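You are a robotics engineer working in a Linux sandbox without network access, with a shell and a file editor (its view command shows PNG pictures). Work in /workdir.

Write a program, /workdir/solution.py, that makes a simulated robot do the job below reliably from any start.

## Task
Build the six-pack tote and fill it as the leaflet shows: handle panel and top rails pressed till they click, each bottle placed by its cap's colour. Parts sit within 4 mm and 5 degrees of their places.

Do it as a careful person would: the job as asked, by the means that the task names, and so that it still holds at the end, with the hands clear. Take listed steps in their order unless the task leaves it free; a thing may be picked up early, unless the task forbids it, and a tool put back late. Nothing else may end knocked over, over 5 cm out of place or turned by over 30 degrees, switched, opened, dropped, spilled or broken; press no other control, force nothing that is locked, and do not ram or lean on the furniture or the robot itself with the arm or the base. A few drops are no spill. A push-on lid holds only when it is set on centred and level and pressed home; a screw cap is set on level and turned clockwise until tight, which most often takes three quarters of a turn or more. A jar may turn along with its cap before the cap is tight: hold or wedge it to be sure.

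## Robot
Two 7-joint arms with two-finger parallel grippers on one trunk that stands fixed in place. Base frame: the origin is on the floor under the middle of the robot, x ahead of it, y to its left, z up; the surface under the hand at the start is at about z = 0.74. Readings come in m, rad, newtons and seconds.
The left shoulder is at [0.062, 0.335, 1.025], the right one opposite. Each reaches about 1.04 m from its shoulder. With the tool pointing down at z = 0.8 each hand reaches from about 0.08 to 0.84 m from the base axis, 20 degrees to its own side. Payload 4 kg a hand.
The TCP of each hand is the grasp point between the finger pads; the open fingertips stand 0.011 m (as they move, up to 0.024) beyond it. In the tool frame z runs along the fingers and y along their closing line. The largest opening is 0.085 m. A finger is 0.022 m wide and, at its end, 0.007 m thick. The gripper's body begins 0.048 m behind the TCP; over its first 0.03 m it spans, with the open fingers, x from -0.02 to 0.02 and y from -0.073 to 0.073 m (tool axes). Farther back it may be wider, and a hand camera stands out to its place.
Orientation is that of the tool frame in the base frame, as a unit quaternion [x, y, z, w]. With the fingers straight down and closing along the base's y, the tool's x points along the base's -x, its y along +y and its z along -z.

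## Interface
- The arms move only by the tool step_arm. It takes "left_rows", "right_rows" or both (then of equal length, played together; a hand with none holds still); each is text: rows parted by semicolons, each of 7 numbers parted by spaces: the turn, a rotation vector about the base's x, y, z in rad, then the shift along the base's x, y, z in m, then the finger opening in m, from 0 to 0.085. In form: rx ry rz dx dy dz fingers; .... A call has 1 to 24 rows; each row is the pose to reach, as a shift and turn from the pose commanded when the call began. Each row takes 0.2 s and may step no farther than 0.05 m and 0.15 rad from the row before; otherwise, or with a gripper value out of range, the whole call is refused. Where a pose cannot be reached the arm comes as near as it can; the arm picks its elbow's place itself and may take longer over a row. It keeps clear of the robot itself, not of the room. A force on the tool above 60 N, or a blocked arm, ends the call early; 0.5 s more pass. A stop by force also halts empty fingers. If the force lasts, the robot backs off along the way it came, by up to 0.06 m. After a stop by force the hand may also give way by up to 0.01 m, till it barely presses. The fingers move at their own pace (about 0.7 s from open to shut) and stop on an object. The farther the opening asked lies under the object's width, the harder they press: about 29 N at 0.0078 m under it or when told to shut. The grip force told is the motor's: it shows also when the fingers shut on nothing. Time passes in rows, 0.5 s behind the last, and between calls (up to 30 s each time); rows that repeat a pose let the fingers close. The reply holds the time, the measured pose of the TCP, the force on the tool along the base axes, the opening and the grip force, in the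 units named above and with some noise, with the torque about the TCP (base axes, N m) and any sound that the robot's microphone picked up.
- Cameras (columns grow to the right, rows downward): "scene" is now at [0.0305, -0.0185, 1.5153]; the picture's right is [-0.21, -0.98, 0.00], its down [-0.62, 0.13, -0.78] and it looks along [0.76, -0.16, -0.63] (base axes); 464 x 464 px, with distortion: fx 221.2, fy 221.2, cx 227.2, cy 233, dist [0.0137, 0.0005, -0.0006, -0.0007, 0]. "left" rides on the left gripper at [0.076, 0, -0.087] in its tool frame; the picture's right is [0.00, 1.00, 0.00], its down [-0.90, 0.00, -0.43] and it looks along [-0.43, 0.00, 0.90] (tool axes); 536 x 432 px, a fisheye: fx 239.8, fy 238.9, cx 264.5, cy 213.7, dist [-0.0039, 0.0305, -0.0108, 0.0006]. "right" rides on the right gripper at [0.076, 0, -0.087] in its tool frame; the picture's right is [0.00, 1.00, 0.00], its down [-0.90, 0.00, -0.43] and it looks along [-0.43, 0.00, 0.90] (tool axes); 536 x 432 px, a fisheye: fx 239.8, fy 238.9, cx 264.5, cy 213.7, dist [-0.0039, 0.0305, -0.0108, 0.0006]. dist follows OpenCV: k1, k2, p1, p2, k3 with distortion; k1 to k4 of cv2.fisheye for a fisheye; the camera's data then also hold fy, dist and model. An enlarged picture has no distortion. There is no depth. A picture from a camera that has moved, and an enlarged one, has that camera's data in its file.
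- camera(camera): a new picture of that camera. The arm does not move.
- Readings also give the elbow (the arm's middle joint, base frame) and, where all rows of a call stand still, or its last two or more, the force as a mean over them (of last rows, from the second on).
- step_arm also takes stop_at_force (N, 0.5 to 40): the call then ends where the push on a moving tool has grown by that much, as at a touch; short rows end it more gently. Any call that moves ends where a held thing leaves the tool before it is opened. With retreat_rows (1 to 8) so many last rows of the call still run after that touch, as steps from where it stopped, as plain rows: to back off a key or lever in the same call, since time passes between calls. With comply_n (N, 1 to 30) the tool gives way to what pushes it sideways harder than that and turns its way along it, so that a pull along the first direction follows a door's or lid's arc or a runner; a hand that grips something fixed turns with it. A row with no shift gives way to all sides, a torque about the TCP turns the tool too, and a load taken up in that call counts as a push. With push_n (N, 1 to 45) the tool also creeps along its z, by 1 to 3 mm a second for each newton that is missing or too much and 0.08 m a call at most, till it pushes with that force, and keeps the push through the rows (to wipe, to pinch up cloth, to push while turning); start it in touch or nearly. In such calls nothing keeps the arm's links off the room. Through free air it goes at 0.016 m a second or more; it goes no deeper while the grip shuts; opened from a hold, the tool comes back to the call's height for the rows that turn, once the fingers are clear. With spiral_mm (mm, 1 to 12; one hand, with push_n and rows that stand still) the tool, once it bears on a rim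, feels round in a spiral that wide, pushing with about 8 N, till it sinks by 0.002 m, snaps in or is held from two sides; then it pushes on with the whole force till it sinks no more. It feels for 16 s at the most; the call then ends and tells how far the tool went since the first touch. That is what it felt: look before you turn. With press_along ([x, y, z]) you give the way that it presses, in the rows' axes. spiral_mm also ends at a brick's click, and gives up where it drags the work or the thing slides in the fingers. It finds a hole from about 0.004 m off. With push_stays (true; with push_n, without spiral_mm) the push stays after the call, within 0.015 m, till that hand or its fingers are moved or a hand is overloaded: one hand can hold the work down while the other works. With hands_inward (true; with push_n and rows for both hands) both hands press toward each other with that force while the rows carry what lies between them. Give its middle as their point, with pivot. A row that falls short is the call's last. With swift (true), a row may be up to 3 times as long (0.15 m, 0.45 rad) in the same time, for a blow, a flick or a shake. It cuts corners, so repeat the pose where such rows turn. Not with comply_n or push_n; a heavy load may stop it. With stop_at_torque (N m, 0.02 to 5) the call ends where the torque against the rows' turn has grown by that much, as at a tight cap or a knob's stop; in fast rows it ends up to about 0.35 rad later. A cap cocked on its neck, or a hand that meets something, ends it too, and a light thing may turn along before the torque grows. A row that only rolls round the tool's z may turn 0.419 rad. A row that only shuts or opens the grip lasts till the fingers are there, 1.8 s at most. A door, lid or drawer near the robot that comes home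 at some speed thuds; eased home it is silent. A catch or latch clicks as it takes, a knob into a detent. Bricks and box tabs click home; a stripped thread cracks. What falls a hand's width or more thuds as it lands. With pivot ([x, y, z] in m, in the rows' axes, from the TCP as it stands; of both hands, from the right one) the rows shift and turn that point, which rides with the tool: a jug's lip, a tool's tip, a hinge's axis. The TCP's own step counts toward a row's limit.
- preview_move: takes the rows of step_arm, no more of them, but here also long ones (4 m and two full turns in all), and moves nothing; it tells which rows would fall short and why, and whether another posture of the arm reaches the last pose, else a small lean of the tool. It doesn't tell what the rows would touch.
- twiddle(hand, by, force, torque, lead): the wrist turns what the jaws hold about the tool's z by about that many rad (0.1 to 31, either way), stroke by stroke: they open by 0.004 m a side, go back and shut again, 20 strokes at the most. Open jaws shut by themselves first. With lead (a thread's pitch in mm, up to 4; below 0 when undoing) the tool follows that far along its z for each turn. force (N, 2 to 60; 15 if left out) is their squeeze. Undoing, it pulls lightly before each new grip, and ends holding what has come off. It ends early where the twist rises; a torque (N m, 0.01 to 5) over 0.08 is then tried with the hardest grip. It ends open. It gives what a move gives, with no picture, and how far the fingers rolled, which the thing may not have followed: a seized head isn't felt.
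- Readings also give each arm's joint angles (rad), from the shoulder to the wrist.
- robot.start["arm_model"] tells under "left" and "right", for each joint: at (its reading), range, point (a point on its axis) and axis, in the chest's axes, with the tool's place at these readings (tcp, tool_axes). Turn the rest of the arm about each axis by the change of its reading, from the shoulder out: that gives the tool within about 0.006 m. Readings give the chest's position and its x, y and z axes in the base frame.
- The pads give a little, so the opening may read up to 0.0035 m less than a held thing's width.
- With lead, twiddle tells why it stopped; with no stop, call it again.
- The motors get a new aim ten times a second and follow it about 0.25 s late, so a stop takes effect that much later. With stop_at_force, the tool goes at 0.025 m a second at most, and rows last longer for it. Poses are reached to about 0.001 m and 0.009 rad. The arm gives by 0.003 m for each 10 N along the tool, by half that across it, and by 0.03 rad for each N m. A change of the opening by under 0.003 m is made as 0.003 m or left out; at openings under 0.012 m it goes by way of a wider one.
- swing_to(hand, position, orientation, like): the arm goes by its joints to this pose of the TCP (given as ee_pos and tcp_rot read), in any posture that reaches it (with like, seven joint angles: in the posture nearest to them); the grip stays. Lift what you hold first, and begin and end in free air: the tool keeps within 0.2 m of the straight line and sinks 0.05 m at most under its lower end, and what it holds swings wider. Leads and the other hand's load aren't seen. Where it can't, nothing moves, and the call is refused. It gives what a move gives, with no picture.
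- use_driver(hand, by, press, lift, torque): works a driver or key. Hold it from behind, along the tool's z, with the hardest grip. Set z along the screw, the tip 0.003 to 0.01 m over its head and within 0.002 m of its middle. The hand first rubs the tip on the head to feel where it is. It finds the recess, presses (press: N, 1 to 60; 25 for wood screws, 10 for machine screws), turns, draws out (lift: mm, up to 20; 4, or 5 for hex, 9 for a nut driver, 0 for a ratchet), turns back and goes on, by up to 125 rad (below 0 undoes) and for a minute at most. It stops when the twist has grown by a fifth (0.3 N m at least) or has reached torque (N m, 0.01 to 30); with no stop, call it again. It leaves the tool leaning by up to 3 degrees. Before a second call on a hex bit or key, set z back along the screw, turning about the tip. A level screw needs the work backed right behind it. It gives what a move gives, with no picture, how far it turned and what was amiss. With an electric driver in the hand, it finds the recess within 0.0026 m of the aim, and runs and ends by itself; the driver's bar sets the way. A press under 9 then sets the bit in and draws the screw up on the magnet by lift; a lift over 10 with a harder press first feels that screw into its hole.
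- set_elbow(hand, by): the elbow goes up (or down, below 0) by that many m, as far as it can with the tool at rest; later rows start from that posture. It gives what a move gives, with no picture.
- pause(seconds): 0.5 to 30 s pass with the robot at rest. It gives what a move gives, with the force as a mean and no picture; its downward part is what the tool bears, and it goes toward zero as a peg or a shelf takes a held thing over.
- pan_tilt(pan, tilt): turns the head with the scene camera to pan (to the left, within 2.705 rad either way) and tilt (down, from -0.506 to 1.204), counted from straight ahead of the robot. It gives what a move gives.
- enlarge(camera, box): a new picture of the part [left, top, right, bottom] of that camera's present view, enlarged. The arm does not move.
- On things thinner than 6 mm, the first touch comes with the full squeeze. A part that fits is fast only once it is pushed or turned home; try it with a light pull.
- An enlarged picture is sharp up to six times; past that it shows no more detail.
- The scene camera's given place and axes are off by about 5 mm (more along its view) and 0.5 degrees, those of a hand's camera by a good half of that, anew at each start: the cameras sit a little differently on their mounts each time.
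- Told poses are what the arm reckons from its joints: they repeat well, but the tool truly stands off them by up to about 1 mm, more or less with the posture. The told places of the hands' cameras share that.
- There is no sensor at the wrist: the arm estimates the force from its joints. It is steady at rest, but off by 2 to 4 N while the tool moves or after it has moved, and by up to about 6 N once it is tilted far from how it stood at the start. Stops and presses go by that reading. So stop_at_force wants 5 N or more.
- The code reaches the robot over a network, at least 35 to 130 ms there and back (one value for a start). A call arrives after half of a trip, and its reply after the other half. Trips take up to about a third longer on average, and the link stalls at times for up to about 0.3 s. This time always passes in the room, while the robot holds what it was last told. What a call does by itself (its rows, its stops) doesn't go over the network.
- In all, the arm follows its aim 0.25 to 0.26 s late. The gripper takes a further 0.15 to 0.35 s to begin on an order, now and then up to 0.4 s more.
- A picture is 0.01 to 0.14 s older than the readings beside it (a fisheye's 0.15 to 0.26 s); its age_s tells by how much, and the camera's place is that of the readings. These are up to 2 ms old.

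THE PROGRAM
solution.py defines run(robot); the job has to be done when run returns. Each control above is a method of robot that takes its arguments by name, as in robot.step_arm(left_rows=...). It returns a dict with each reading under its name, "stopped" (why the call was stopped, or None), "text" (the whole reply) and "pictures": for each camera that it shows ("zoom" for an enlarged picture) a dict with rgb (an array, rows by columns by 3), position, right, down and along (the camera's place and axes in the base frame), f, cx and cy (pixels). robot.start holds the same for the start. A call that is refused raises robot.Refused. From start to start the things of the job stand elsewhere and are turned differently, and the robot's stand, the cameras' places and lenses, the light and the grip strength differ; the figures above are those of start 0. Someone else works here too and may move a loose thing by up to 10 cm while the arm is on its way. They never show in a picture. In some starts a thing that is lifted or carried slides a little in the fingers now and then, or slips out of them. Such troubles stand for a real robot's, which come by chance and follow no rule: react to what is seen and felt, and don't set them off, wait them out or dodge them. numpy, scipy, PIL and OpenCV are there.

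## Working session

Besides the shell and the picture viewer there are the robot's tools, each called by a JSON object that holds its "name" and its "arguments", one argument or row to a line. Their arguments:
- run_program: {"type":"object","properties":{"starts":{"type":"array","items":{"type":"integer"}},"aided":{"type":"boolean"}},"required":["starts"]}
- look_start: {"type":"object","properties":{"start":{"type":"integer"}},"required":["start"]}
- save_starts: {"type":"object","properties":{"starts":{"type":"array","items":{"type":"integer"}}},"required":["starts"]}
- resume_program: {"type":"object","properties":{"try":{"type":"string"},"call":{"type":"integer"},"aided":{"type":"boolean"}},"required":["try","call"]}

Start 0 reads:
t: 0.0
left_ee_pos: [0.5411, 0.0511, 1.0696]
left_tcp_rot: [0.0, 1.0, 0.0, 0.0]
left_ft_force: [0.0, 0.0, 0.0]
left_ft_torque: [0.0, 0.0, 0.0]
left_gripper_width: 0.0853
left_grasp_force: 0.0
left_joint angles: [0.36, 0.641, -0.375, 0.918, 0.22, 1.616, 2.487]
left_elbow: [0.296, 0.2481, 1.3627]
right_ee_pos: [0.5063, -0.3692, 1.0349]
right_tcp_rot: [-0.001, 1.0, 0.0, 0.0]
right_ft_force: [0.0, 0.0, 0.0]
right_ft_torque: [0.0, 0.0, 0.0]
right_gripper_width: 0.0853
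right_grasp_force: 0.0
right_joint angles: [0.515, 0.436, 0.922, 1.492, -0.349, 1.386, -2.714]
right_elbow: [0.2231, -0.247, 1.4039]
chest position: [-0.0002, 0.0, 1.025]
chest axes: [[1.0, 0.0, 0.0], [0.0, 1.0, 0.0], [0.0, 0.0, 1.0]]
head pan, tilt: [-0.211, 0.681]
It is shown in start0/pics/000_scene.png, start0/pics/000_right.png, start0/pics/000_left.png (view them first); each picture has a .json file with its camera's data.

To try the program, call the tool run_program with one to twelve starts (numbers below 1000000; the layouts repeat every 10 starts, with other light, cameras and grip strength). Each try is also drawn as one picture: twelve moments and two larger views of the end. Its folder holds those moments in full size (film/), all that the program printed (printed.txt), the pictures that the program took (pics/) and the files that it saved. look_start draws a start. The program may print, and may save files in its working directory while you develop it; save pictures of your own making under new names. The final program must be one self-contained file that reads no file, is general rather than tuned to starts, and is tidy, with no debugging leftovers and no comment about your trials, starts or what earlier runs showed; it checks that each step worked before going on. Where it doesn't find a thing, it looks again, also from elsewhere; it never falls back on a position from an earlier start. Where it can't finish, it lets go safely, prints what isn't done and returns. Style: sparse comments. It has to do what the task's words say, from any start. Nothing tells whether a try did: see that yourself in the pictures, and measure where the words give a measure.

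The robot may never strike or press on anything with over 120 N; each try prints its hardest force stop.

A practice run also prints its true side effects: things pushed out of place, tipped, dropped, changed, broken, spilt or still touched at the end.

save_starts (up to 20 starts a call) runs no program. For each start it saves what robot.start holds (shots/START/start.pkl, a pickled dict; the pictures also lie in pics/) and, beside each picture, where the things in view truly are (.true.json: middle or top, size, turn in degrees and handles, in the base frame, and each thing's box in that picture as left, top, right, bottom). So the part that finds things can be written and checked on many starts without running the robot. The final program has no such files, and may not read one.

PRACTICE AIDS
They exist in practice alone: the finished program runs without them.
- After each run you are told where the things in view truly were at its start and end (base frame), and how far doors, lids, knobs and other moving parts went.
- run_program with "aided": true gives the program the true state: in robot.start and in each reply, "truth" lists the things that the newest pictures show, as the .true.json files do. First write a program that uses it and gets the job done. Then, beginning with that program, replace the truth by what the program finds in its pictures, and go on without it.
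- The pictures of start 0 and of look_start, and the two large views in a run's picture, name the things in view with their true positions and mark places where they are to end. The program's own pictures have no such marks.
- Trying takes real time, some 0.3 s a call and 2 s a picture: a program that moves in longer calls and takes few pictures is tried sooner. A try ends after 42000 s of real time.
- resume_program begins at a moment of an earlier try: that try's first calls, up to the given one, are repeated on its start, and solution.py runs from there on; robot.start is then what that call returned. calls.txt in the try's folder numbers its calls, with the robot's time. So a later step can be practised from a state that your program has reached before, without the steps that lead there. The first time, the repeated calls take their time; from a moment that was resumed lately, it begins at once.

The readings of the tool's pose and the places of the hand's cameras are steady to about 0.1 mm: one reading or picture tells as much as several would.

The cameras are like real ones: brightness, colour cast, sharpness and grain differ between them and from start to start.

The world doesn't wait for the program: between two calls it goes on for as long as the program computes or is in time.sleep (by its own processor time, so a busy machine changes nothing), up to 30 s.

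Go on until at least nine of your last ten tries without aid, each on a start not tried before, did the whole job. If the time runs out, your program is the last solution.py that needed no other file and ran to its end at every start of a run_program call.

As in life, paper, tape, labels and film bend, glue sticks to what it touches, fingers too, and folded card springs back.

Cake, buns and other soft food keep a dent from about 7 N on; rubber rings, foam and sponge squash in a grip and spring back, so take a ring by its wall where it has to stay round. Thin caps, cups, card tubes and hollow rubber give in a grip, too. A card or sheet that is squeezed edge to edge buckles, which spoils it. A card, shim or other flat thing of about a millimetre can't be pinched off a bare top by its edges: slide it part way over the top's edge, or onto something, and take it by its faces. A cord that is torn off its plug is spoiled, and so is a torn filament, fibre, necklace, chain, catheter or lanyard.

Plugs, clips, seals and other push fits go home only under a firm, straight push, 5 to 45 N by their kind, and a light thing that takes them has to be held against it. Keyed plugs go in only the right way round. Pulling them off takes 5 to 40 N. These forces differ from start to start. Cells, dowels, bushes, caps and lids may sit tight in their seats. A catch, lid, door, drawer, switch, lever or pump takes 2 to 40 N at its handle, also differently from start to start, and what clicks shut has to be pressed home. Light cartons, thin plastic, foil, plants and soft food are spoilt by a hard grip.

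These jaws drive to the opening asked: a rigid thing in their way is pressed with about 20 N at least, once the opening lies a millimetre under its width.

```bash
cd /workdir; ls -laR . | head -50; cat start0/pics/*.json; nproc; free -g; python3 -c "import cv2, scipy, numpy; print(cv2.__version__, scipy.__version__, numpy.__version__)"; python3 --version
```

```text
.:
total 16
drwxr-xr-x  4 agent agent 4096 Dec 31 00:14 .
drwxr-xr-x 22 root  root  4096 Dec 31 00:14 ..
drwxr-xr-x  2 agent agent 4096 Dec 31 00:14 pics
drwxr-xr-x  3 agent agent 4096 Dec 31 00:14 start0

./pics:
total 8
drwxr-xr-x 2 agent agent 4096 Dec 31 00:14 .
drwxr-xr-x 4 agent agent 4096 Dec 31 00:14 ..

./start0:
total 12
drwxr-xr-x 3 agent agent 4096 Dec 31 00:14 .
drwxr-xr-x 4 agent agent 4096 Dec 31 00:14 ..
drwxr-xr-x 2 agent agent 4096 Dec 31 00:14 pics

./start0/pics:
total 1092
drwxr-xr-x 2 agent agent   4096 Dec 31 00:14 .
drwxr-xr-x 3 agent agent   4096 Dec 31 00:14 ..
-rw-r--r-- 1 agent agent    273 Jan  1  1970 000_left.json
-rw-r--r-- 1 agent agent 366656 Jan  1  1970 000_left.png
-rw-r--r-- 1 agent agent    270 Jan  1  1970 000_right.json
-rw-r--r-- 1 agent agent 353149 Jan  1  1970 000_right.png
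-rw-r--r-- 1 agent agent    278 Jan  1  1970 000_scene.json
-rw-r--r-- 1 agent agent 371471 Jan  1  1970 000_scene.png
{"position": [0.4652, 0.0512, 1.156], "right": [0.0005, 1.0, -0.0004], "down": [0.9026, -0.0002, 0.4307], "along": [0.4307, -0.0005, -0.9026], "f": 239.8, "cx": 264.5, "cy": 213.7, "fy": 238.9, "dist": [-0.0039, 0.0305, -0.0108, 0.0006], "model": "fisheye", "age_s": 0.182}{"position": [0.4294, -0.3692, 1.1218], "right": [-0.0012, 1.0, 0.0003], "down": [0.9024, 0.001, 0.431], "along": [0.431, 0.0008, -0.9024], "f": 239.8, "cx": 264.5, "cy": 213.7, "fy": 238.9, "dist": [-0.0039, 0.0305, -0.0108, 0.0006], "model": "fisheye", "age_s": 0.209}{"position": [0.0305, -0.0185, 1.5153], "right": [-0.2089, -0.9779, 0.0], "down": [-0.616, 0.1316, -0.7766], "along": [0.7595, -0.1623, -0.6299], "f": 221.2, "cx": 227.2, "cy": 233.0, "fy": 221.2, "dist": [0.0137, 0.0005, -0.0006, -0.0007, 0], "model": "radial", "age_s": 0.038}2
               total        used        free      shared  buff/cache   available
Mem:               3           0           3           0           0           3
Swap:              0           0           0
4.12.0 1.16.1 2.3.5
Python 3.13.15
```

View /workdir/start0/pics/000_scene.png

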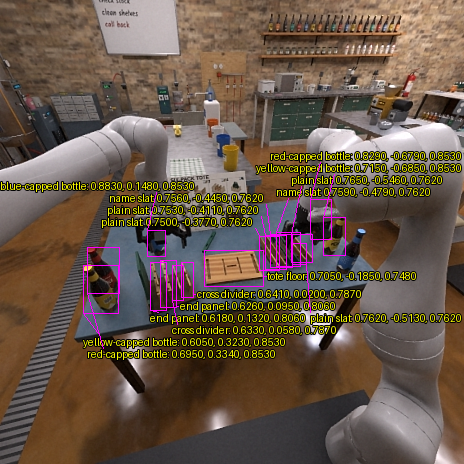

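View /workdir/start0/pics/000_right.png

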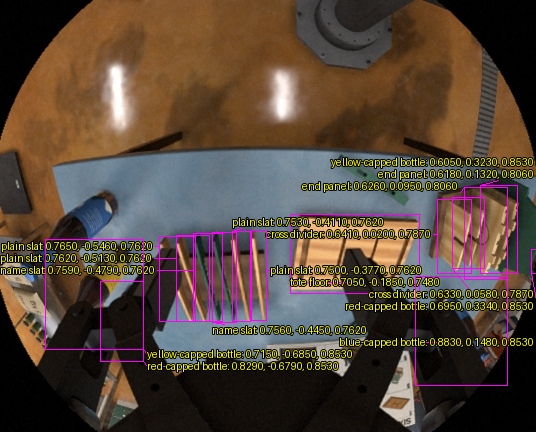

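View /workdir/start0/pics/000_left.png

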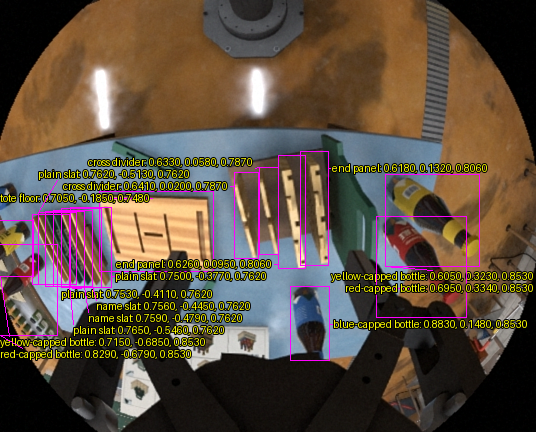

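{"name": "save_starts", "arguments": {
  "starts": [0,1,2,3,4,5,6,7,8,9]
}}

```text
shots/0: start.pkl, pics/000_scene.true.json, pics/000_right.true.json, pics/000_left.true.json
shots/1: start.pkl, pics/000_scene.true.json, pics/000_right.true.json, pics/000_left.true.json
shots/2: start.pkl, pics/000_scene.true.json, pics/000_right.true.json, pics/000_left.true.json
shots/3: start.pkl, pics/000_scene.true.json, pics/000_right.true.json, pics/000_left.true.json
shots/4: start.pkl, pics/000_scene.true.json, pics/000_right.true.json, pics/000_left.true.json
shots/5: start.pkl, pics/000_scene.true.json, pics/000_right.true.json, pics/000_left.true.json
shots/6: start.pkl, pics/000_scene.true.json, pics/000_right.true.json, pics/000_left.true.json
shots/7: start.pkl, pics/000_scene.true.json, pics/000_right.true.json, pics/000_left.true.json
shots/8: start.pkl, pics/000_scene.true.json, pics/000_right.true.json, pics/000_left.true.json
shots/9: start.pkl, pics/000_scene.true.json, pics/000_right.true.json, pics/000_left.true.json
```

```bash
cd /workdir; ls -R shots/0; cat shots/0/pics/*.true.json; python3 -c "
import pickle
s=pickle.load(open('shots/0/start.pkl','rb'))
for k,v in s.items():
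    if k=='pictures':
        for c,p in v.items(): print(c,{a:(b if a!='rgb' else b.shape) for a,b in p.items()})
    else: print(k,repr(v))
"
```

```text
shots/0:
pics
start.pkl

shots/0/pics:
000_left.json
000_left.png
000_left.true.json
000_right.json
000_right.png
000_right.true.json
000_scene.json
000_scene.png
000_scene.true.json
{"time_s": 0.0, "things": [{"name": "tote floor", "centre": [0.705, -0.185, 0.748], "size": [0.248, 0.168, 0.016], "yaw": -93.0, "tilt": 0, "foot_top_z": [0.74, 0.756], "box": [99, 191, 213, 271]}, {"name": "end panel", "centre": [0.626, 0.095, 0.806], "size": [0.012, 0.164, 0.118], "yaw": -79.0, "tilt": 0, "foot_top_z": [0.746, 0.865], "box": [278, 155, 305, 268]}, {"name": "cross divider", "centre": [0.641, 0.02, 0.787], "size": [0.135, 0.006, 0.082], "yaw": 11.0, "tilt": 0, "foot_top_z": [0.746, 0.828], "box": [234, 172, 258, 258]}, {"name": "end panel", "centre": [0.618, 0.132, 0.806], "size": [0.012, 0.164, 0.118], "yaw": -79.0, "tilt": 0, "foot_top_z": [0.746, 0.865], "box": [300, 151, 328, 265]}, {"name": "cross divider", "centre": [0.633, 0.058, 0.787], "size": [0.135, 0.006, 0.082], "yaw": 11.0, "tilt": 0, "foot_top_z": [0.746, 0.828], "box": [259, 167, 278, 254]}, {"name": "plain slat", "centre": [0.75, -0.377, 0.762], "size": [0.215, 0.006, 0.032], "yaw": 5.0, "tilt": 0, "foot_top_z": [0.746, 0.778], "box": [70, 207, 111, 287]}, {"name": "plain slat", "centre": [0.753, -0.411, 0.762], "size": [0.215, 0.006, 0.032], "yaw": 5.0, "tilt": 0, "foot_top_z": [0.746, 0.778], "box": [61, 208, 101, 287]}, {"name": "name slat", "centre": [0.756, -0.445, 0.762], "size": [0.215, 0.006, 0.032], "yaw": 5.0, "tilt": 0, "foot_top_z": [0.746, 0.778], "box": [53, 210, 92, 286]}, {"name": "name slat", "centre": [0.759, -0.479, 0.762], "size": [0.215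, 0.006, 0.032], "yaw": 5.0, "tilt": 0, "foot_top_z": [0.746, 0.778], "box": [45, 211, 84, 286]}, {"name": "plain slat", "centre": [0.762, -0.513, 0.762], "size": [0.215, 0.006, 0.032], "yaw": 5.0, "tilt": 0, "foot_top_z": [0.746, 0.778], "box": [38, 212, 76, 284]}, {"name": "plain slat", "centre": [0.765, -0.546, 0.762], "size": [0.215, 0.006, 0.032], "yaw": 5.0, "tilt": 0, "foot_top_z": [0.746, 0.778], "box": [32, 214, 69, 284]}, {"name": "yellow-capped bottle", "centre": [0.605, 0.323, 0.853], "size": [0.061, 0.061, 0.226], "yaw": -169.0, "tilt": 0, "foot_top_z": [0.74, 0.966], "box": [385, 174, 479, 266]}, {"name": "red-capped bottle", "centre": [0.695, 0.334, 0.853], "size": [0.061, 0.061, 0.226], "yaw": -82.0, "tilt": 0, "foot_top_z": [0.74, 0.966], "box": [376, 216, 466, 317]}, {"name": "blue-capped bottle", "centre": [0.883, 0.148, 0.853], "size": [0.061, 0.061, 0.226], "yaw": 87.0, "tilt": 0, "foot_top_z": [0.74, 0.966], "box": [290, 286, 329, 360]}, {"name": "yellow-capped bottle", "centre": [0.715, -0.685, 0.853], "size": [0.061, 0.061, 0.226], "yaw": -84.0, "tilt": 0, "foot_top_z": [0.74, 0.966], "box": [-14, 220, 33, 276]}, {"name": "red-capped bottle", "centre": [0.829, -0.679, 0.853], "size": [0.061, 0.061, 0.226], "yaw": 117.0, "tilt": 0, "foot_top_z": [0.74, 0.966], "box": [-13, 244, 57, 335]}]}{"time_s": 0.0, "things": [{"name": "tote floor", "centre": [0.705, -0.185, 0.748], "size": [0.248, 0.168, 0.016], "yaw": -93.0, "tilt": 0, "foot_top_z": [0.74, 0.756], "box": [290, 214, 419, 293]}, {"name": "end panel", "centre": [0.626, 0.095, 0.806], "size": [0.012, 0.164, 0.118], "yaw": -79.0, "tilt": 0, "foot_top_z": [0.746, 0.865], "box": [464, 187, 507, 279]}, {"name": "cross divider", "centre": [0.641, 0.02, 0.787], "size": [0.135, 0.006, 0.082], "yaw": 11.0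, "tilt": 0, "foot_top_z": [0.746, 0.828], "box": [437, 199, 471, 273]}, {"name": "end panel", "centre": [0.618, 0.132, 0.806], "size": [0.012, 0.164, 0.118], "yaw": -79.0, "tilt": 0, "foot_top_z": [0.746, 0.865], "box": [480, 185, 517, 273]}, {"name": "cross divider", "centre": [0.633, 0.058, 0.787], "size": [0.135, 0.006, 0.082], "yaw": 11.0, "tilt": 0, "foot_top_z": [0.746, 0.828], "box": [452, 197, 484, 268]}, {"name": "plain slat", "centre": [0.75, -0.377, 0.762], "size": [0.215, 0.006, 0.032], "yaw": 5.0, "tilt": 0, "foot_top_z": [0.746, 0.778], "box": [251, 230, 266, 320]}, {"name": "plain slat", "centre": [0.753, -0.411, 0.762], "size": [0.215, 0.006, 0.032], "yaw": 5.0, "tilt": 0, "foot_top_z": [0.746, 0.778], "box": [232, 231, 250, 321]}, {"name": "name slat", "centre": [0.756, -0.445, 0.762], "size": [0.215, 0.006, 0.032], "yaw": 5.0, "tilt": 0, "foot_top_z": [0.746, 0.778], "box": [212, 232, 236, 322]}, {"name": "name slat", "centre": [0.759, -0.479, 0.762], "size": [0.215, 0.006, 0.032], "yaw": 5.0, "tilt": 0, "foot_top_z": [0.746, 0.778], "box": [193, 233, 222, 321]}, {"name": "plain slat", "centre": [0.762, -0.513, 0.762], "size": [0.215, 0.006, 0.032], "yaw": 5.0, "tilt": 0, "foot_top_z": [0.746, 0.778], "box": [176, 235, 209, 321]}, {"name": "plain slat", "centre": [0.765, -0.546, 0.762], "size": [0.215, 0.006, 0.032], "yaw": 5.0, "tilt": 0, "foot_top_z": [0.746, 0.778], "box": [159, 236, 195, 321]}, {"name": "yellow-capped bottle", "centre": [0.605, 0.323, 0.853], "size": [0.061, 0.061, 0.226], "yaw": -169.0, "tilt": 0, "foot_top_z": [0.74, 0.966], "box": [540, 213, 543, 243]}, {"name": "red-capped bottle", "centre": [0.695, 0.334, 0.853], "size": [0.061, 0.061, 0.226], "yaw": -82.0, "tilt": 0, "foot_top_z": [0.74, 0.966], "box": [531, 249, 542, 273]},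 {"name": "blue-capped bottle", "centre": [0.883, 0.148, 0.853], "size": [0.061, 0.061, 0.226], "yaw": 87.0, "tilt": 0, "foot_top_z": [0.74, 0.966], "box": [415, 276, 507, 385]}, {"name": "yellow-capped bottle", "centre": [0.715, -0.685, 0.853], "size": [0.061, 0.061, 0.226], "yaw": -84.0, "tilt": 0, "foot_top_z": [0.74, 0.966], "box": [45, 239, 143, 349]}, {"name": "red-capped bottle", "centre": [0.829, -0.679, 0.853], "size": [0.061, 0.061, 0.226], "yaw": 117.0, "tilt": 0, "foot_top_z": [0.74, 0.966], "box": [100, 281, 143, 361]}]}{"time_s": 0.0, "things": [{"name": "tote floor", "centre": [0.705, -0.185, 0.748], "size": [0.248, 0.168, 0.016], "yaw": -93.0, "tilt": 0, "foot_top_z": [0.74, 0.756], "box": [204, 250, 263, 286]}, {"name": "end panel", "centre": [0.626, 0.095, 0.806], "size": [0.012, 0.164, 0.118], "yaw": -79.0, "tilt": 0, "foot_top_z": [0.746, 0.865], "box": [160, 260, 176, 307]}, {"name": "cross divider", "centre": [0.641, 0.02, 0.787], "size": [0.135, 0.006, 0.082], "yaw": 11.0, "tilt": 0, "foot_top_z": [0.746, 0.828], "box": [181, 262, 193, 297]}, {"name": "end panel", "centre": [0.618, 0.132, 0.806], "size": [0.012, 0.164, 0.118], "yaw": -79.0, "tilt": 0, "foot_top_z": [0.746, 0.865], "box": [150, 262, 166, 310]}, {"name": "cross divider", "centre": [0.633, 0.058, 0.787], "size": [0.135, 0.006, 0.082], "yaw": 11.0, "tilt": 0, "foot_top_z": [0.746, 0.828], "box": [172, 265, 183, 300]}, {"name": "plain slat", "centre": [0.75, -0.377, 0.762], "size": [0.215, 0.006, 0.032], "yaw": 5.0, "tilt": 0, "foot_top_z": [0.746, 0.778], "box": [259, 236, 279, 270]}, {"name": "plain slat", "centre": [0.753, -0.411, 0.762], "size": [0.215, 0.006, 0.032], "yaw": 5.0, "tilt": 0, "foot_top_z": [0.746, 0.778], "box": [265, 235, 286, 269]}, {"name": "name slat", "centre": [0.756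, -0.445, 0.762], "size": [0.215, 0.006, 0.032], "yaw": 5.0, "tilt": 0, "foot_top_z": [0.746, 0.778], "box": [270, 234, 292, 267]}, {"name": "name slat", "centre": [0.759, -0.479, 0.762], "size": [0.215, 0.006, 0.032], "yaw": 5.0, "tilt": 0, "foot_top_z": [0.746, 0.778], "box": [276, 232, 300, 266]}, {"name": "plain slat", "centre": [0.762, -0.513, 0.762], "size": [0.215, 0.006, 0.032], "yaw": 5.0, "tilt": 0, "foot_top_z": [0.746, 0.778], "box": [292, 243, 306, 264]}, {"name": "plain slat", "centre": [0.765, -0.546, 0.762], "size": [0.215, 0.006, 0.032], "yaw": 5.0, "tilt": 0, "foot_top_z": [0.746, 0.778], "box": [291, 234, 312, 262]}, {"name": "yellow-capped bottle", "centre": [0.605, 0.323, 0.853], "size": [0.061, 0.061, 0.226], "yaw": -169.0, "tilt": 0, "foot_top_z": [0.74, 0.966], "box": [83, 265, 118, 313]}, {"name": "red-capped bottle", "centre": [0.695, 0.334, 0.853], "size": [0.061, 0.061, 0.226], "yaw": -82.0, "tilt": 0, "foot_top_z": [0.74, 0.966], "box": [87, 247, 119, 293]}, {"name": "blue-capped bottle", "centre": [0.883, 0.148, 0.853], "size": [0.061, 0.061, 0.226], "yaw": 87.0, "tilt": 0, "foot_top_z": [0.74, 0.966], "box": [147, 230, 165, 256]}, {"name": "yellow-capped bottle", "centre": [0.715, -0.685, 0.853], "size": [0.061, 0.061, 0.226], "yaw": -84.0, "tilt": 0, "foot_top_z": [0.74, 0.966], "box": [323, 217, 345, 255]}, {"name": "red-capped bottle", "centre": [0.829, -0.679, 0.853], "size": [0.061, 0.061, 0.226], "yaw": 117.0, "tilt": 0, "foot_top_z": [0.74, 0.966], "box": [310, 199, 331, 239]}]}stopped None
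text 't: 0.0\nleft_ee_pos: [0.5411, 0.0511, 1.0696]\nleft_tcp_rot: [0.0, 1.0, 0.0, 0.0]\nleft_ft_force: [0.0, 0.0, 0.0]\nleft_ft_torque: [0.0, 0.0, 0.0]\nleft_gripper_width: 0.0853\nleft_grasp_force: 0.0\nleft_joint angles: [0.36, 0.641, -0.375, 0.918, 0.22, 1.616, 2.487]\nleft_elbow: [0.296, 0.2481, 1.3627]\nright_ee_pos: [0.5063, -0.3692, 1.0349]\nright_tcp_rot: [-0.001, 1.0, 0.0, 0.0]\nright_ft_force: [0.0, 0.0, 0.0]\nright_ft_torque: [0.0, 0.0, 0.0]\nright_gripper_width: 0.0853\nright_grasp_force: 0.0\nright_joint angles: [0.515, 0.436, 0.922, 1.492, -0.349, 1.386, -2.714]\nright_elbow: [0.2231, -0.247, 1.4039]\nchest position: [-0.0002, 0.0, 1.025]\nchest axes: [[1.0, 0.0, 0.0], [0.0, 1.0, 0.0], [0.0, 0.0, 1.0]]\nhead pan, tilt: [-0.211, 0.681]'
t 0.0
left_ee_pos [0.5411, 0.0511, 1.0696]
left_tcp_rot [0.0, 1.0, 0.0, 0.0]
left_ft_force [0.0, 0.0, 0.0]
left_ft_torque [0.0, 0.0, 0.0]
left_gripper_width 0.0853
left_grasp_force 0.0
left_joint angles [0.36, 0.641, -0.375, 0.918, 0.22, 1.616, 2.487]
left_elbow [0.296, 0.2481, 1.3627]
right_ee_pos [0.5063, -0.3692, 1.0349]
right_tcp_rot [-0.001, 1.0, 0.0, 0.0]
right_ft_force [0.0, 0.0, 0.0]
right_ft_torque [0.0, 0.0, 0.0]
right_gripper_width 0.0853
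right_grasp_force 0.0
right_joint angles [0.515, 0.436, 0.922, 1.492, -0.349, 1.386, -2.714]
right_elbow [0.2231, -0.247, 1.4039]
chest position [-0.0002, 0.0, 1.025]
chest axes [[1.0, 0.0, 0.0], [0.0, 1.0, 0.0], [0.0, 0.0, 1.0]]
head pan, tilt [-0.211, 0.681]
scene {'position': array([ 0.0305, -0.0185,  1.5153]), 'right': array([-0.2089, -0.9779,  0.    ]), 'down': array([-0.616 ,  0.1316, -0.7766]), 'along': array([ 0.7595, -0.1623, -0.6299]), 'f': 221.2, 'cx': 227.2, 'cy': 233.0, 'fy': 221.2, 'dist': array([ 0.0137,  0.0005, -0.0006, -0.0007,  0.    ]), 'model': 'radial', 'age_s': 0.038, 'rgb': (464, 464, 3)}
right {'position': array([ 0.4294, -0.3692,  1.1218]), 'right': array([-1.2e-03,  1.0e+00,  3.0e-04]), 'down': array([0.9024, 0.001 , 0.431 ]), 'along': array([ 4.310e-01,  8.000e-04, -9.024e-01]), 'f': 239.8, 'cx': 264.5, 'cy': 213.7, 'fy': 238.9, 'dist': array([-0.0039,  0.0305, -0.0108,  0.0006]), 'model': 'fisheye', 'age_s': 0.209, 'rgb': (432, 536, 3)}
left {'position': array([0.4652, 0.0512, 1.156 ]), 'right': array([ 5.e-04,  1.e+00, -4.e-04]), 'down': array([ 9.026e-01, -2.000e-04,  4.307e-01]), 'along': array([ 4.307e-01, -5.000e-04, -9.026e-01]), 'f': 239.8, 'cx': 264.5, 'cy': 213.7, 'fy': 238.9, 'dist': array([-0.0039,  0.0305, -0.0108,  0.0006]), 'model': 'fisheye', 'age_s': 0.182, 'rgb': (432, 536, 3)}
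arm_model {'left': {'at': [0.35901, 0.64088, -0.37507, 0.91769, 0.22061, 1.61548, 2.48744], 'range': [[-3.05433, 3.05433], [-2.19911, 2.19911], [-3.05433, 3.05433], [0.03491, 2.53073], [-3.05433, 3.05433], [-2.04204, 2.04204], [-3.05433, 3.05433]], 'point': [[0.06, 0.33, -0.1284], [0.0619, 0.335, 0.0], [0.1819, 0.2968, 0.1686], [0.2958, 0.2477, 0.3387], [0.4572, 0.116, 0.3495], [0.541, 0.0515, 0.3543], [0.5409, 0.0512, 0.1868]], 'axis': [[0.0, 0.0, -1.0], [0.3514, 0.9362, 0.0], [0.5598, -0.2101, 0.8016], [0.6019, 0.768, -0.219], [0.7925, -0.6082, 0.0453], [0.6088, 0.7933, -0.0004], [0.0003, -0.0007, -1.0]], 'slides': [False, False, False, False, False, False, False], 'tcp': [0.541, 0.0511, 0.0448], 'tool_axes': [[-1.0, 0.0005, -0.0003], [0.0005, 1.0, -0.0007], [0.0003, -0.0007, -1.0]]}, 'right': {'at': [0.51417, 0.43563, 0.92153, 1.49261, -0.34889, 1.38597, -2.71364], 'range': [[-3.05433, 3.05433], [-2.19911, 2.19911], [-3.05433, 3.05433], [0.03491, 2.53073], [-3.05433, 3.05433], [-2.04204, 2.04204], [-3.05433, 3.05433]], 'point': [[0.06, -0.33, -0.1284], [0.0626, -0.3347, 0.0], [0.1431, -0.2966, 0.1907], [0.2225, -0.2473, 0.3793], [0.4112, -0.3264, 0.3389], [0.5061, -0.3693, 0.3195], [0.5062, -0.3692, 0.152]], 'axis': [[0.0, 0.0, 1.0], [-0.4917, 0.8707, 0.0], [-0.3675, -0.2075, -0.9066], [0.3315, 0.8815, -0.3362], [-0.895, 0.4065, 0.1835], [0.4135, 0.9105, -0.0001], [-0.0002, 0.0002, 1.0]], 'slides': [False, False, False, False, False, False, False], 'tcp': [0.5062, -0.3692, 0.01], 'tool_axes': [[-1.0, -0.0016, -0.0002], [-0.0016, 1.0, -0.0002], [0.0002, -0.0002, -1.0]]}}
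```

```bash
cd /workdir; python3 -c "
import json,pickle,cv2,numpy as np
ims=[]
for s in range(10):
    seen={}
    for c in ['scene','left','right']:
        for t in json.load(open(f'shots/{s}/pics/000_{c}.true.json'))['things']:
            seen[(t['name'],tuple(t['centre']))]=t
    st=pickle.load(open(f'shots/{s}/start.pkl','rb'))
    print('START',s,st['left_ee_pos'],st['right_ee_pos'],st['head pan, tilt'],st['chest position'])
    for k,t in sorted(seen.items()): print('  ',t['name'],t['centre'],t['size'],t['yaw'],t['foot_top_z'])
    ims.append(st['pictures']['scene']['rgb'])
    print({c:(p['rgb'].shape,p['f'],p['model']) for c,p in st['pictures'].items()})
for i in range(2):
  a=np.vstack([np.hstack(ims[i*4:i*4+2]),np.hstack(ims[i*4+2:i*4+4])])
  cv2.imwrite(f'/tmp/m{i}.png',cv2.resize(a[...,::-1],None,fx=1.6,fy=1.6,interpolation=cv2.INTER_CUBIC))
"
```

```text
START 0 [0.5411, 0.0511, 1.0696] [0.5063, -0.3692, 1.0349] [-0.211, 0.681] [-0.0002, 0.0, 1.025]
   blue-capped bottle [0.883, 0.148, 0.853] [0.061, 0.061, 0.226] 87.0 [0.74, 0.966]
   cross divider [0.633, 0.058, 0.787] [0.135, 0.006, 0.082] 11.0 [0.746, 0.828]
   cross divider [0.641, 0.02, 0.787] [0.135, 0.006, 0.082] 11.0 [0.746, 0.828]
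   end panel [0.618, 0.132, 0.806] [0.012, 0.164, 0.118] -79.0 [0.746, 0.865]
   end panel [0.626, 0.095, 0.806] [0.012, 0.164, 0.118] -79.0 [0.746, 0.865]
   name slat [0.756, -0.445, 0.762] [0.215, 0.006, 0.032] 5.0 [0.746, 0.778]
   name slat [0.759, -0.479, 0.762] [0.215, 0.006, 0.032] 5.0 [0.746, 0.778]
   plain slat [0.75, -0.377, 0.762] [0.215, 0.006, 0.032] 5.0 [0.746, 0.778]
   plain slat [0.753, -0.411, 0.762] [0.215, 0.006, 0.032] 5.0 [0.746, 0.778]
   plain slat [0.762, -0.513, 0.762] [0.215, 0.006, 0.032] 5.0 [0.746, 0.778]
   plain slat [0.765, -0.546, 0.762] [0.215, 0.006, 0.032] 5.0 [0.746, 0.778]
   red-capped bottle [0.695, 0.334, 0.853] [0.061, 0.061, 0.226] -82.0 [0.74, 0.966]
   red-capped bottle [0.829, -0.679, 0.853] [0.061, 0.061, 0.226] 117.0 [0.74, 0.966]
   tote floor [0.705, -0.185, 0.748] [0.248, 0.168, 0.016] -93.0 [0.74, 0.756]
   yellow-capped bottle [0.605, 0.323, 0.853] [0.061, 0.061, 0.226] -169.0 [0.74, 0.966]
   yellow-capped bottle [0.715, -0.685, 0.853] [0.061, 0.061, 0.226] -84.0 [0.74, 0.966]
{'scene': ((464, 464, 3), 221.2, 'radial'), 'right': ((432, 536, 3), 239.8, 'fisheye'), 'left': ((432, 536, 3), 239.8, 'fisheye')}
START 1 [0.5291, 0.1246, 1.0093] [0.5274, -0.3387, 0.9995] [-0.168, 0.817] [0.0, -0.0, 1.0248]
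   blue-capped bottle [0.895, 0.358, 0.853] [0.061, 0.061, 0.226] 170.0 [0.74, 0.966]
   cross divider [0.697, 0.075, 0.787] [0.135, 0.006, 0.082] 12.0 [0.746, 0.828]
   cross divider [0.705, 0.038, 0.787] [0.135, 0.006, 0.082] 12.0 [0.746, 0.828]
   end panel [0.682, 0.149, 0.806] [0.012, 0.164, 0.118] -78.0 [0.746, 0.865]
   end panel [0.69, 0.112, 0.806] [0.012, 0.164, 0.118] -78.0 [0.746, 0.865]
   name slat [0.646, -0.418, 0.762] [0.215, 0.006, 0.032] 20.0 [0.746, 0.778]
   name slat [0.657, -0.45, 0.762] [0.215, 0.006, 0.032] 20.0 [0.746, 0.778]
   plain slat [0.622, -0.354, 0.762] [0.215, 0.006, 0.032] 20.0 [0.746, 0.778]
   plain slat [0.634, -0.386, 0.762] [0.215, 0.006, 0.032] 20.0 [0.746, 0.778]
   plain slat [0.669, -0.482, 0.762] [0.215, 0.006, 0.032] 20.0 [0.746, 0.778]
   plain slat [0.681, -0.514, 0.762] [0.215, 0.006, 0.032] 20.0 [0.746, 0.778]
   red-capped bottle [0.689, 0.312, 0.853] [0.061, 0.061, 0.226] -66.0 [0.74, 0.966]
   red-capped bottle [0.862, -0.667, 0.853] [0.061, 0.061, 0.226] 110.0 [0.74, 0.966]
   tote floor [0.719, -0.164, 0.748] [0.248, 0.168, 0.016] -85.0 [0.74, 0.756]
   yellow-capped bottle [0.569, 0.32, 0.853] [0.061, 0.061, 0.226] -101.0 [0.74, 0.966]
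   yellow-capped bottle [0.664, -0.604, 0.853] [0.061, 0.061, 0.226] 84.0 [0.74, 0.966]
{'scene': ((464, 464, 3), 233.5, 'radial'), 'right': ((432, 536, 3), 239.8, 'fisheye'), 'left': ((432, 536, 3), 239.8, 'fisheye')}
START 2 [0.5291, 0.1253, 1.0054] [0.5378, -0.3229, 0.9992] [-0.164, 0.682] [0.0001, -0.0001, 1.0248]
   blue-capped bottle [0.921, 0.286, 0.853] [0.061, 0.061, 0.226] -67.0 [0.74, 0.966]
   cross divider [0.659, 0.059, 0.787] [0.135, 0.006, 0.082] -1.0 [0.746, 0.828]
   cross divider [0.66, 0.097, 0.787] [0.135, 0.006, 0.082] -1.0 [0.746, 0.828]
   end panel [0.661, 0.135, 0.806] [0.012, 0.164, 0.118] -91.0 [0.746, 0.865]
   end panel [0.662, 0.173, 0.806] [0.012, 0.164, 0.118] -91.0 [0.746, 0.865]
   name slat [0.694, -0.414, 0.762] [0.215, 0.006, 0.032] 27.0 [0.746, 0.778]
   name slat [0.71, -0.444, 0.762] [0.215, 0.006, 0.032] 27.0 [0.746, 0.778]
   plain slat [0.664, -0.353, 0.762] [0.215, 0.006, 0.032] 27.0 [0.746, 0.778]
   plain slat [0.679, -0.384, 0.762] [0.215, 0.006, 0.032] 27.0 [0.746, 0.778]
   plain slat [0.725, -0.475, 0.762] [0.215, 0.006, 0.032] 27.0 [0.746, 0.778]
   plain slat [0.74, -0.505, 0.762] [0.215, 0.006, 0.032] 27.0 [0.746, 0.778]
   red-capped bottle [0.761, 0.382, 0.853] [0.061, 0.061, 0.226] -63.0 [0.74, 0.966]
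   red-capped bottle [0.942, -0.589, 0.853] [0.061, 0.061, 0.226] 135.0 [0.74, 0.966]
   tote floor [0.709, -0.131, 0.748] [0.248, 0.168, 0.016] -96.0 [0.74, 0.756]
   yellow-capped bottle [0.6, 0.298, 0.853] [0.061, 0.061, 0.226] -28.0 [0.74, 0.966]
   yellow-capped bottle [0.74, -0.607, 0.853] [0.061, 0.061, 0.226] 91.0 [0.74, 0.966]
{'scene': ((464, 464, 3), 217.6, 'radial'), 'right': ((432, 536, 3), 239.8, 'fisheye'), 'left': ((432, 536, 3), 239.8, 'fisheye')}
START 3 [0.3742, 0.0381, 1.0529] [0.4546, -0.2978, 1.0276] [-0.134, 0.646] [0.0, -0.0001, 1.0247]
   blue-capped bottle [0.864, 0.395, 0.853] [0.061, 0.061, 0.226] 6.0 [0.74, 0.966]
   cross divider [0.641, 0.058, 0.787] [0.135, 0.006, 0.082] -12.0 [0.746, 0.828]
   cross divider [0.648, 0.095, 0.787] [0.135, 0.006, 0.082] -12.0 [0.746, 0.828]
   end panel [0.656, 0.132, 0.806] [0.012, 0.164, 0.118] -102.0 [0.746, 0.865]
   end panel [0.664, 0.17, 0.806] [0.012, 0.164, 0.118] -102.0 [0.746, 0.865]
   name slat [0.757, -0.397, 0.762] [0.215, 0.006, 0.032] 17.0 [0.746, 0.778]
   name slat [0.767, -0.429, 0.762] [0.215, 0.006, 0.032] 17.0 [0.746, 0.778]
   plain slat [0.736, -0.332, 0.762] [0.215, 0.006, 0.032] 17.0 [0.746, 0.778]
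   plain slat [0.747, -0.365, 0.762] [0.215, 0.006, 0.032] 17.0 [0.746, 0.778]
   plain slat [0.777, -0.462, 0.762] [0.215, 0.006, 0.032] 17.0 [0.746, 0.778]
   plain slat [0.787, -0.494, 0.762] [0.215, 0.006, 0.032] 17.0 [0.746, 0.778]
   red-capped bottle [0.695, 0.297, 0.853] [0.061, 0.061, 0.226] -102.0 [0.74, 0.966]
   red-capped bottle [0.862, -0.641, 0.853] [0.061, 0.061, 0.226] -166.0 [0.74, 0.966]
   tote floor [0.72, -0.15, 0.748] [0.248, 0.168, 0.016] -90.0 [0.74, 0.756]
   yellow-capped bottle [0.615, 0.392, 0.853] [0.061, 0.061, 0.226] -91.0 [0.74, 0.966]
   yellow-capped bottle [0.663, -0.592, 0.853] [0.061, 0.061, 0.226] 15.0 [0.74, 0.966]
{'scene': ((464, 464, 3), 200.9, 'radial'), 'right': ((432, 536, 3), 239.8, 'fisheye'), 'left': ((432, 536, 3), 239.8, 'fisheye')}
START 4 [0.4504, 0.0928, 1.0963] [0.4242, -0.3396, 1.0875] [-0.206, 0.848] [-0.0, -0.0002, 1.0248]
   blue-capped bottle [0.804, 0.237, 0.853] [0.061, 0.061, 0.226] 63.0 [0.74, 0.966]
   cross divider [0.617, -0.013, 0.787] [0.135, 0.006, 0.082] -2.0 [0.746, 0.828]
   cross divider [0.618, 0.025, 0.787] [0.135, 0.006, 0.082] -2.0 [0.746, 0.828]
   end panel [0.619, 0.063, 0.806] [0.012, 0.164, 0.118] -92.0 [0.746, 0.865]
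   end panel [0.62, 0.101, 0.806] [0.012, 0.164, 0.118] -92.0 [0.746, 0.865]
   name slat [0.694, -0.424, 0.762] [0.215, 0.006, 0.032] 2.0 [0.746, 0.778]
   name slat [0.695, -0.458, 0.762] [0.215, 0.006, 0.032] 2.0 [0.746, 0.778]
   plain slat [0.692, -0.356, 0.762] [0.215, 0.006, 0.032] 2.0 [0.746, 0.778]
   plain slat [0.693, -0.39, 0.762] [0.215, 0.006, 0.032] 2.0 [0.746, 0.778]
   plain slat [0.696, -0.492, 0.762] [0.215, 0.006, 0.032] 2.0 [0.746, 0.778]
   plain slat [0.697, -0.526, 0.762] [0.215, 0.006, 0.032] 2.0 [0.746, 0.778]
   red-capped bottle [0.689, 0.307, 0.853] [0.061, 0.061, 0.226] -100.0 [0.74, 0.966]
   red-capped bottle [0.904, -0.666, 0.853] [0.061, 0.061, 0.226] 40.0 [0.74, 0.966]
   tote floor [0.74, -0.194, 0.748] [0.248, 0.168, 0.016] -94.0 [0.74, 0.756]
   yellow-capped bottle [0.595, 0.276, 0.853] [0.061, 0.061, 0.226] -117.0 [0.74, 0.966]
   yellow-capped bottle [0.621, -0.591, 0.853] [0.061, 0.061, 0.226] -89.0 [0.74, 0.966]
{'scene': ((464, 464, 3), 186.3, 'radial'), 'right': ((432, 536, 3), 239.8, 'fisheye'), 'left': ((432, 536, 3), 239.8, 'fisheye')}
START 5 [0.4575, 0.0419, 1.0016] [0.5123, -0.3616, 0.9928] [-0.208, 0.857] [-0.0001, 0.0001, 1.0247]
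   blue-capped bottle [0.901, 0.304, 0.853] [0.061, 0.061, 0.226] -15.0 [0.74, 0.966]
   cross divider [0.716, 0.083, 0.787] [0.135, 0.006, 0.082] 3.0 [0.746, 0.828]
   cross divider [0.718, 0.045, 0.787] [0.135, 0.006, 0.082] 3.0 [0.746, 0.828]
   end panel [0.711, 0.159, 0.806] [0.012, 0.164, 0.118] -87.0 [0.746, 0.865]
   end panel [0.714, 0.121, 0.806] [0.012, 0.164, 0.118] -87.0 [0.746, 0.865]
   name slat [0.686, -0.432, 0.762] [0.215, 0.006, 0.032] 16.0 [0.746, 0.778]
   name slat [0.696, -0.465, 0.762] [0.215, 0.006, 0.032] 16.0 [0.746, 0.778]
   plain slat [0.668, -0.366, 0.762] [0.215, 0.006, 0.032] 16.0 [0.746, 0.778]
   plain slat [0.677, -0.399, 0.762] [0.215, 0.006, 0.032] 16.0 [0.746, 0.778]
   plain slat [0.705, -0.497, 0.762] [0.215, 0.006, 0.032] 16.0 [0.746, 0.778]
   plain slat [0.714, -0.53, 0.762] [0.215, 0.006, 0.032] 16.0 [0.746, 0.778]
   red-capped bottle [0.751, 0.313, 0.853] [0.061, 0.061, 0.226] 154.0 [0.74, 0.966]
   red-capped bottle [0.891, -0.6, 0.853] [0.061, 0.061, 0.226] -133.0 [0.74, 0.966]
   tote floor [0.712, -0.169, 0.748] [0.248, 0.168, 0.016] -91.0 [0.74, 0.756]
   yellow-capped bottle [0.568, 0.308, 0.853] [0.061, 0.061, 0.226] 148.0 [0.74, 0.966]
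   yellow-capped bottle [0.708, -0.638, 0.853] [0.061, 0.061, 0.226] -70.0 [0.74, 0.966]
{'scene': ((464, 464, 3), 175.9, 'radial'), 'right': ((432, 536, 3), 239.8, 'fisheye'), 'left': ((432, 536, 3), 239.8, 'fisheye')}
START 6 [0.4521, 0.0854, 1.0708] [0.4902, -0.3911, 1.0036] [-0.127, 0.909] [-0.0001, 0.0002, 1.0248]
   blue-capped bottle [0.949, 0.232, 0.853] [0.061, 0.061, 0.226] -177.0 [0.74, 0.966]
   cross divider [0.716, 0.012, 0.787] [0.135, 0.006, 0.082] -3.0 [0.746, 0.828]
   cross divider [0.718, 0.05, 0.787] [0.135, 0.006, 0.082] -3.0 [0.746, 0.828]
   end panel [0.72, 0.088, 0.806] [0.012, 0.164, 0.118] -93.0 [0.746, 0.865]
   end panel [0.722, 0.126, 0.806] [0.012, 0.164, 0.118] -93.0 [0.746, 0.865]
   name slat [0.724, -0.412, 0.762] [0.215, 0.006, 0.032] 1.0 [0.746, 0.778]
   name slat [0.724, -0.378, 0.762] [0.215, 0.006, 0.032] 1.0 [0.746, 0.778]
   plain slat [0.723, -0.344, 0.762] [0.215, 0.006, 0.032] 1.0 [0.746, 0.778]
   plain slat [0.723, -0.31, 0.762] [0.215, 0.006, 0.032] 1.0 [0.746, 0.778]
   plain slat [0.725, -0.48, 0.762] [0.215, 0.006, 0.032] 1.0 [0.746, 0.778]
   plain slat [0.725, -0.446, 0.762] [0.215, 0.006, 0.032] 1.0 [0.746, 0.778]
   red-capped bottle [0.713, 0.269, 0.853] [0.061, 0.061, 0.226] 153.0 [0.74, 0.966]
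   red-capped bottle [0.89, -0.555, 0.853] [0.061, 0.061, 0.226] 22.0 [0.74, 0.966]
   tote floor [0.733, -0.151, 0.748] [0.248, 0.168, 0.016] -90.0 [0.74, 0.756]
   yellow-capped bottle [0.602, 0.361, 0.853] [0.061, 0.061, 0.226] -152.0 [0.74, 0.966]
   yellow-capped bottle [0.685, -0.607, 0.853] [0.061, 0.061, 0.226] -58.0 [0.74, 0.966]
{'scene': ((464, 464, 3), 238.9, 'radial'), 'right': ((432, 536, 3), 239.8, 'fisheye'), 'left': ((432, 536, 3), 239.8, 'fisheye')}
START 7 [0.3746, 0.0349, 1.0115] [0.4774, -0.4061, 1.0118] [-0.239, 0.969] [0.0, 0.0001, 1.0249]
   blue-capped bottle [0.909, 0.249, 0.853] [0.061, 0.061, 0.226] -120.0 [0.74, 0.966]
   cross divider [0.683, 0.074, 0.787] [0.135, 0.006, 0.082] 15.0 [0.746, 0.828]
   cross divider [0.693, 0.037, 0.787] [0.135, 0.006, 0.082] 15.0 [0.746, 0.828]
   end panel [0.664, 0.148, 0.806] [0.012, 0.164, 0.118] -75.0 [0.746, 0.865]
   end panel [0.674, 0.111, 0.806] [0.012, 0.164, 0.118] -75.0 [0.746, 0.865]
   name slat [0.758, -0.445, 0.762] [0.215, 0.006, 0.032] -21.0 [0.746, 0.778]
   name slat [0.77, -0.413, 0.762] [0.215, 0.006, 0.032] -21.0 [0.746, 0.778]
   plain slat [0.733, -0.508, 0.762] [0.215, 0.006, 0.032] -21.0 [0.746, 0.778]
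   plain slat [0.746, -0.477, 0.762] [0.215, 0.006, 0.032] -21.0 [0.746, 0.778]
   plain slat [0.782, -0.381, 0.762] [0.215, 0.006, 0.032] -21.0 [0.746, 0.778]
   plain slat [0.794, -0.349, 0.762] [0.215, 0.006, 0.032] -21.0 [0.746, 0.778]
   red-capped bottle [0.7, 0.289, 0.853] [0.061, 0.061, 0.226] -102.0 [0.74, 0.966]
   red-capped bottle [0.938, -0.55, 0.853] [0.061, 0.061, 0.226] -44.0 [0.74, 0.966]
   tote floor [0.747, -0.148, 0.748] [0.248, 0.168, 0.016] -95.0 [0.74, 0.756]
   yellow-capped bottle [0.614, 0.316, 0.853] [0.061, 0.061, 0.226] 98.0 [0.74, 0.966]
   yellow-capped bottle [0.708, -0.612, 0.853] [0.061, 0.061, 0.226] -80.0 [0.74, 0.966]
{'scene': ((464, 464, 3), 221.3, 'radial'), 'right': ((432, 536, 3), 239.8, 'fisheye'), 'left': ((432, 536, 3), 239.8, 'fisheye')}
START 8 [0.5398, 0.0629, 1.068] [0.4747, -0.378, 1.0829] [-0.15, 0.792] [-0.0, -0.0001, 1.0248]
   blue-capped bottle [0.844, 0.285, 0.853] [0.061, 0.061, 0.226] 76.0 [0.74, 0.966]
   cross divider [0.659, 0.028, 0.787] [0.135, 0.006, 0.082] -12.0 [0.746, 0.828]
   cross divider [0.667, 0.066, 0.787] [0.135, 0.006, 0.082] -12.0 [0.746, 0.828]
   end panel [0.675, 0.103, 0.806] [0.012, 0.164, 0.118] -102.0 [0.746, 0.865]
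   end panel [0.683, 0.14, 0.806] [0.012, 0.164, 0.118] -102.0 [0.746, 0.865]
   name slat [0.646, -0.453, 0.762] [0.215, 0.006, 0.032] -5.0 [0.746, 0.778]
   name slat [0.649, -0.419, 0.762] [0.215, 0.006, 0.032] -5.0 [0.746, 0.778]
   plain slat [0.641, -0.52, 0.762] [0.215, 0.006, 0.032] -5.0 [0.746, 0.778]
   plain slat [0.643, -0.486, 0.762] [0.215, 0.006, 0.032] -5.0 [0.746, 0.778]
   plain slat [0.652, -0.385, 0.762] [0.215, 0.006, 0.032] -5.0 [0.746, 0.778]
   plain slat [0.655, -0.351, 0.762] [0.215, 0.006, 0.032] -5.0 [0.746, 0.778]
   red-capped bottle [0.628, 0.301, 0.853] [0.061, 0.061, 0.226] -9.0 [0.74, 0.966]
   red-capped bottle [0.851, -0.599, 0.853] [0.061, 0.061, 0.226] -65.0 [0.74, 0.966]
   tote floor [0.732, -0.17, 0.748] [0.248, 0.168, 0.016] -89.0 [0.74, 0.756]
   yellow-capped bottle [0.568, 0.401, 0.853] [0.061, 0.061, 0.226] -113.0 [0.74, 0.966]
   yellow-capped bottle [0.707, -0.618, 0.853] [0.061, 0.061, 0.226] -85.0 [0.74, 0.966]
{'scene': ((464, 464, 3), 175.6, 'radial'), 'right': ((432, 536, 3), 239.8, 'fisheye'), 'left': ((432, 536, 3), 239.8, 'fisheye')}
START 9 [0.5261, 0.1366, 0.9955] [0.4845, -0.398, 1.0043] [-0.171, 0.717] [0.0001, -0.0, 1.0248]
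   blue-capped bottle [0.909, 0.335, 0.853] [0.061, 0.061, 0.226] -165.0 [0.74, 0.966]
   cross divider [0.671, 0.066, 0.787] [0.135, 0.006, 0.082] -3.0 [0.746, 0.828]
   cross divider [0.673, 0.104, 0.787] [0.135, 0.006, 0.082] -3.0 [0.746, 0.828]
   end panel [0.675, 0.142, 0.806] [0.012, 0.164, 0.118] -93.0 [0.746, 0.865]
   end panel [0.677, 0.179, 0.806] [0.012, 0.164, 0.118] -93.0 [0.746, 0.865]
   name slat [0.681, -0.396, 0.762] [0.215, 0.006, 0.032] 4.0 [0.746, 0.778]
   name slat [0.684, -0.43, 0.762] [0.215, 0.006, 0.032] 4.0 [0.746, 0.778]
   plain slat [0.676, -0.328, 0.762] [0.215, 0.006, 0.032] 4.0 [0.746, 0.778]
   plain slat [0.679, -0.362, 0.762] [0.215, 0.006, 0.032] 4.0 [0.746, 0.778]
   plain slat [0.687, -0.464, 0.762] [0.215, 0.006, 0.032] 4.0 [0.746, 0.778]
   plain slat [0.689, -0.498, 0.762] [0.215, 0.006, 0.032] 4.0 [0.746, 0.778]
   red-capped bottle [0.717, 0.331, 0.853] [0.061, 0.061, 0.226] -103.0 [0.74, 0.966]
   red-capped bottle [0.9, -0.706, 0.853] [0.061, 0.061, 0.226] 59.0 [0.74, 0.966]
   tote floor [0.696, -0.142, 0.748] [0.248, 0.168, 0.016] 89.0 [0.74, 0.756]
   yellow-capped bottle [0.591, 0.328, 0.853] [0.061, 0.061, 0.226] -100.0 [0.74, 0.966]
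   yellow-capped bottle [0.697, -0.641, 0.853] [0.061, 0.061, 0.226] 49.0 [0.74, 0.966]
{'scene': ((464, 464, 3), 192.5, 'radial'), 'right': ((432, 536, 3), 239.8, 'fisheye'), 'left': ((432, 536, 3), 239.8, 'fisheye')}
```

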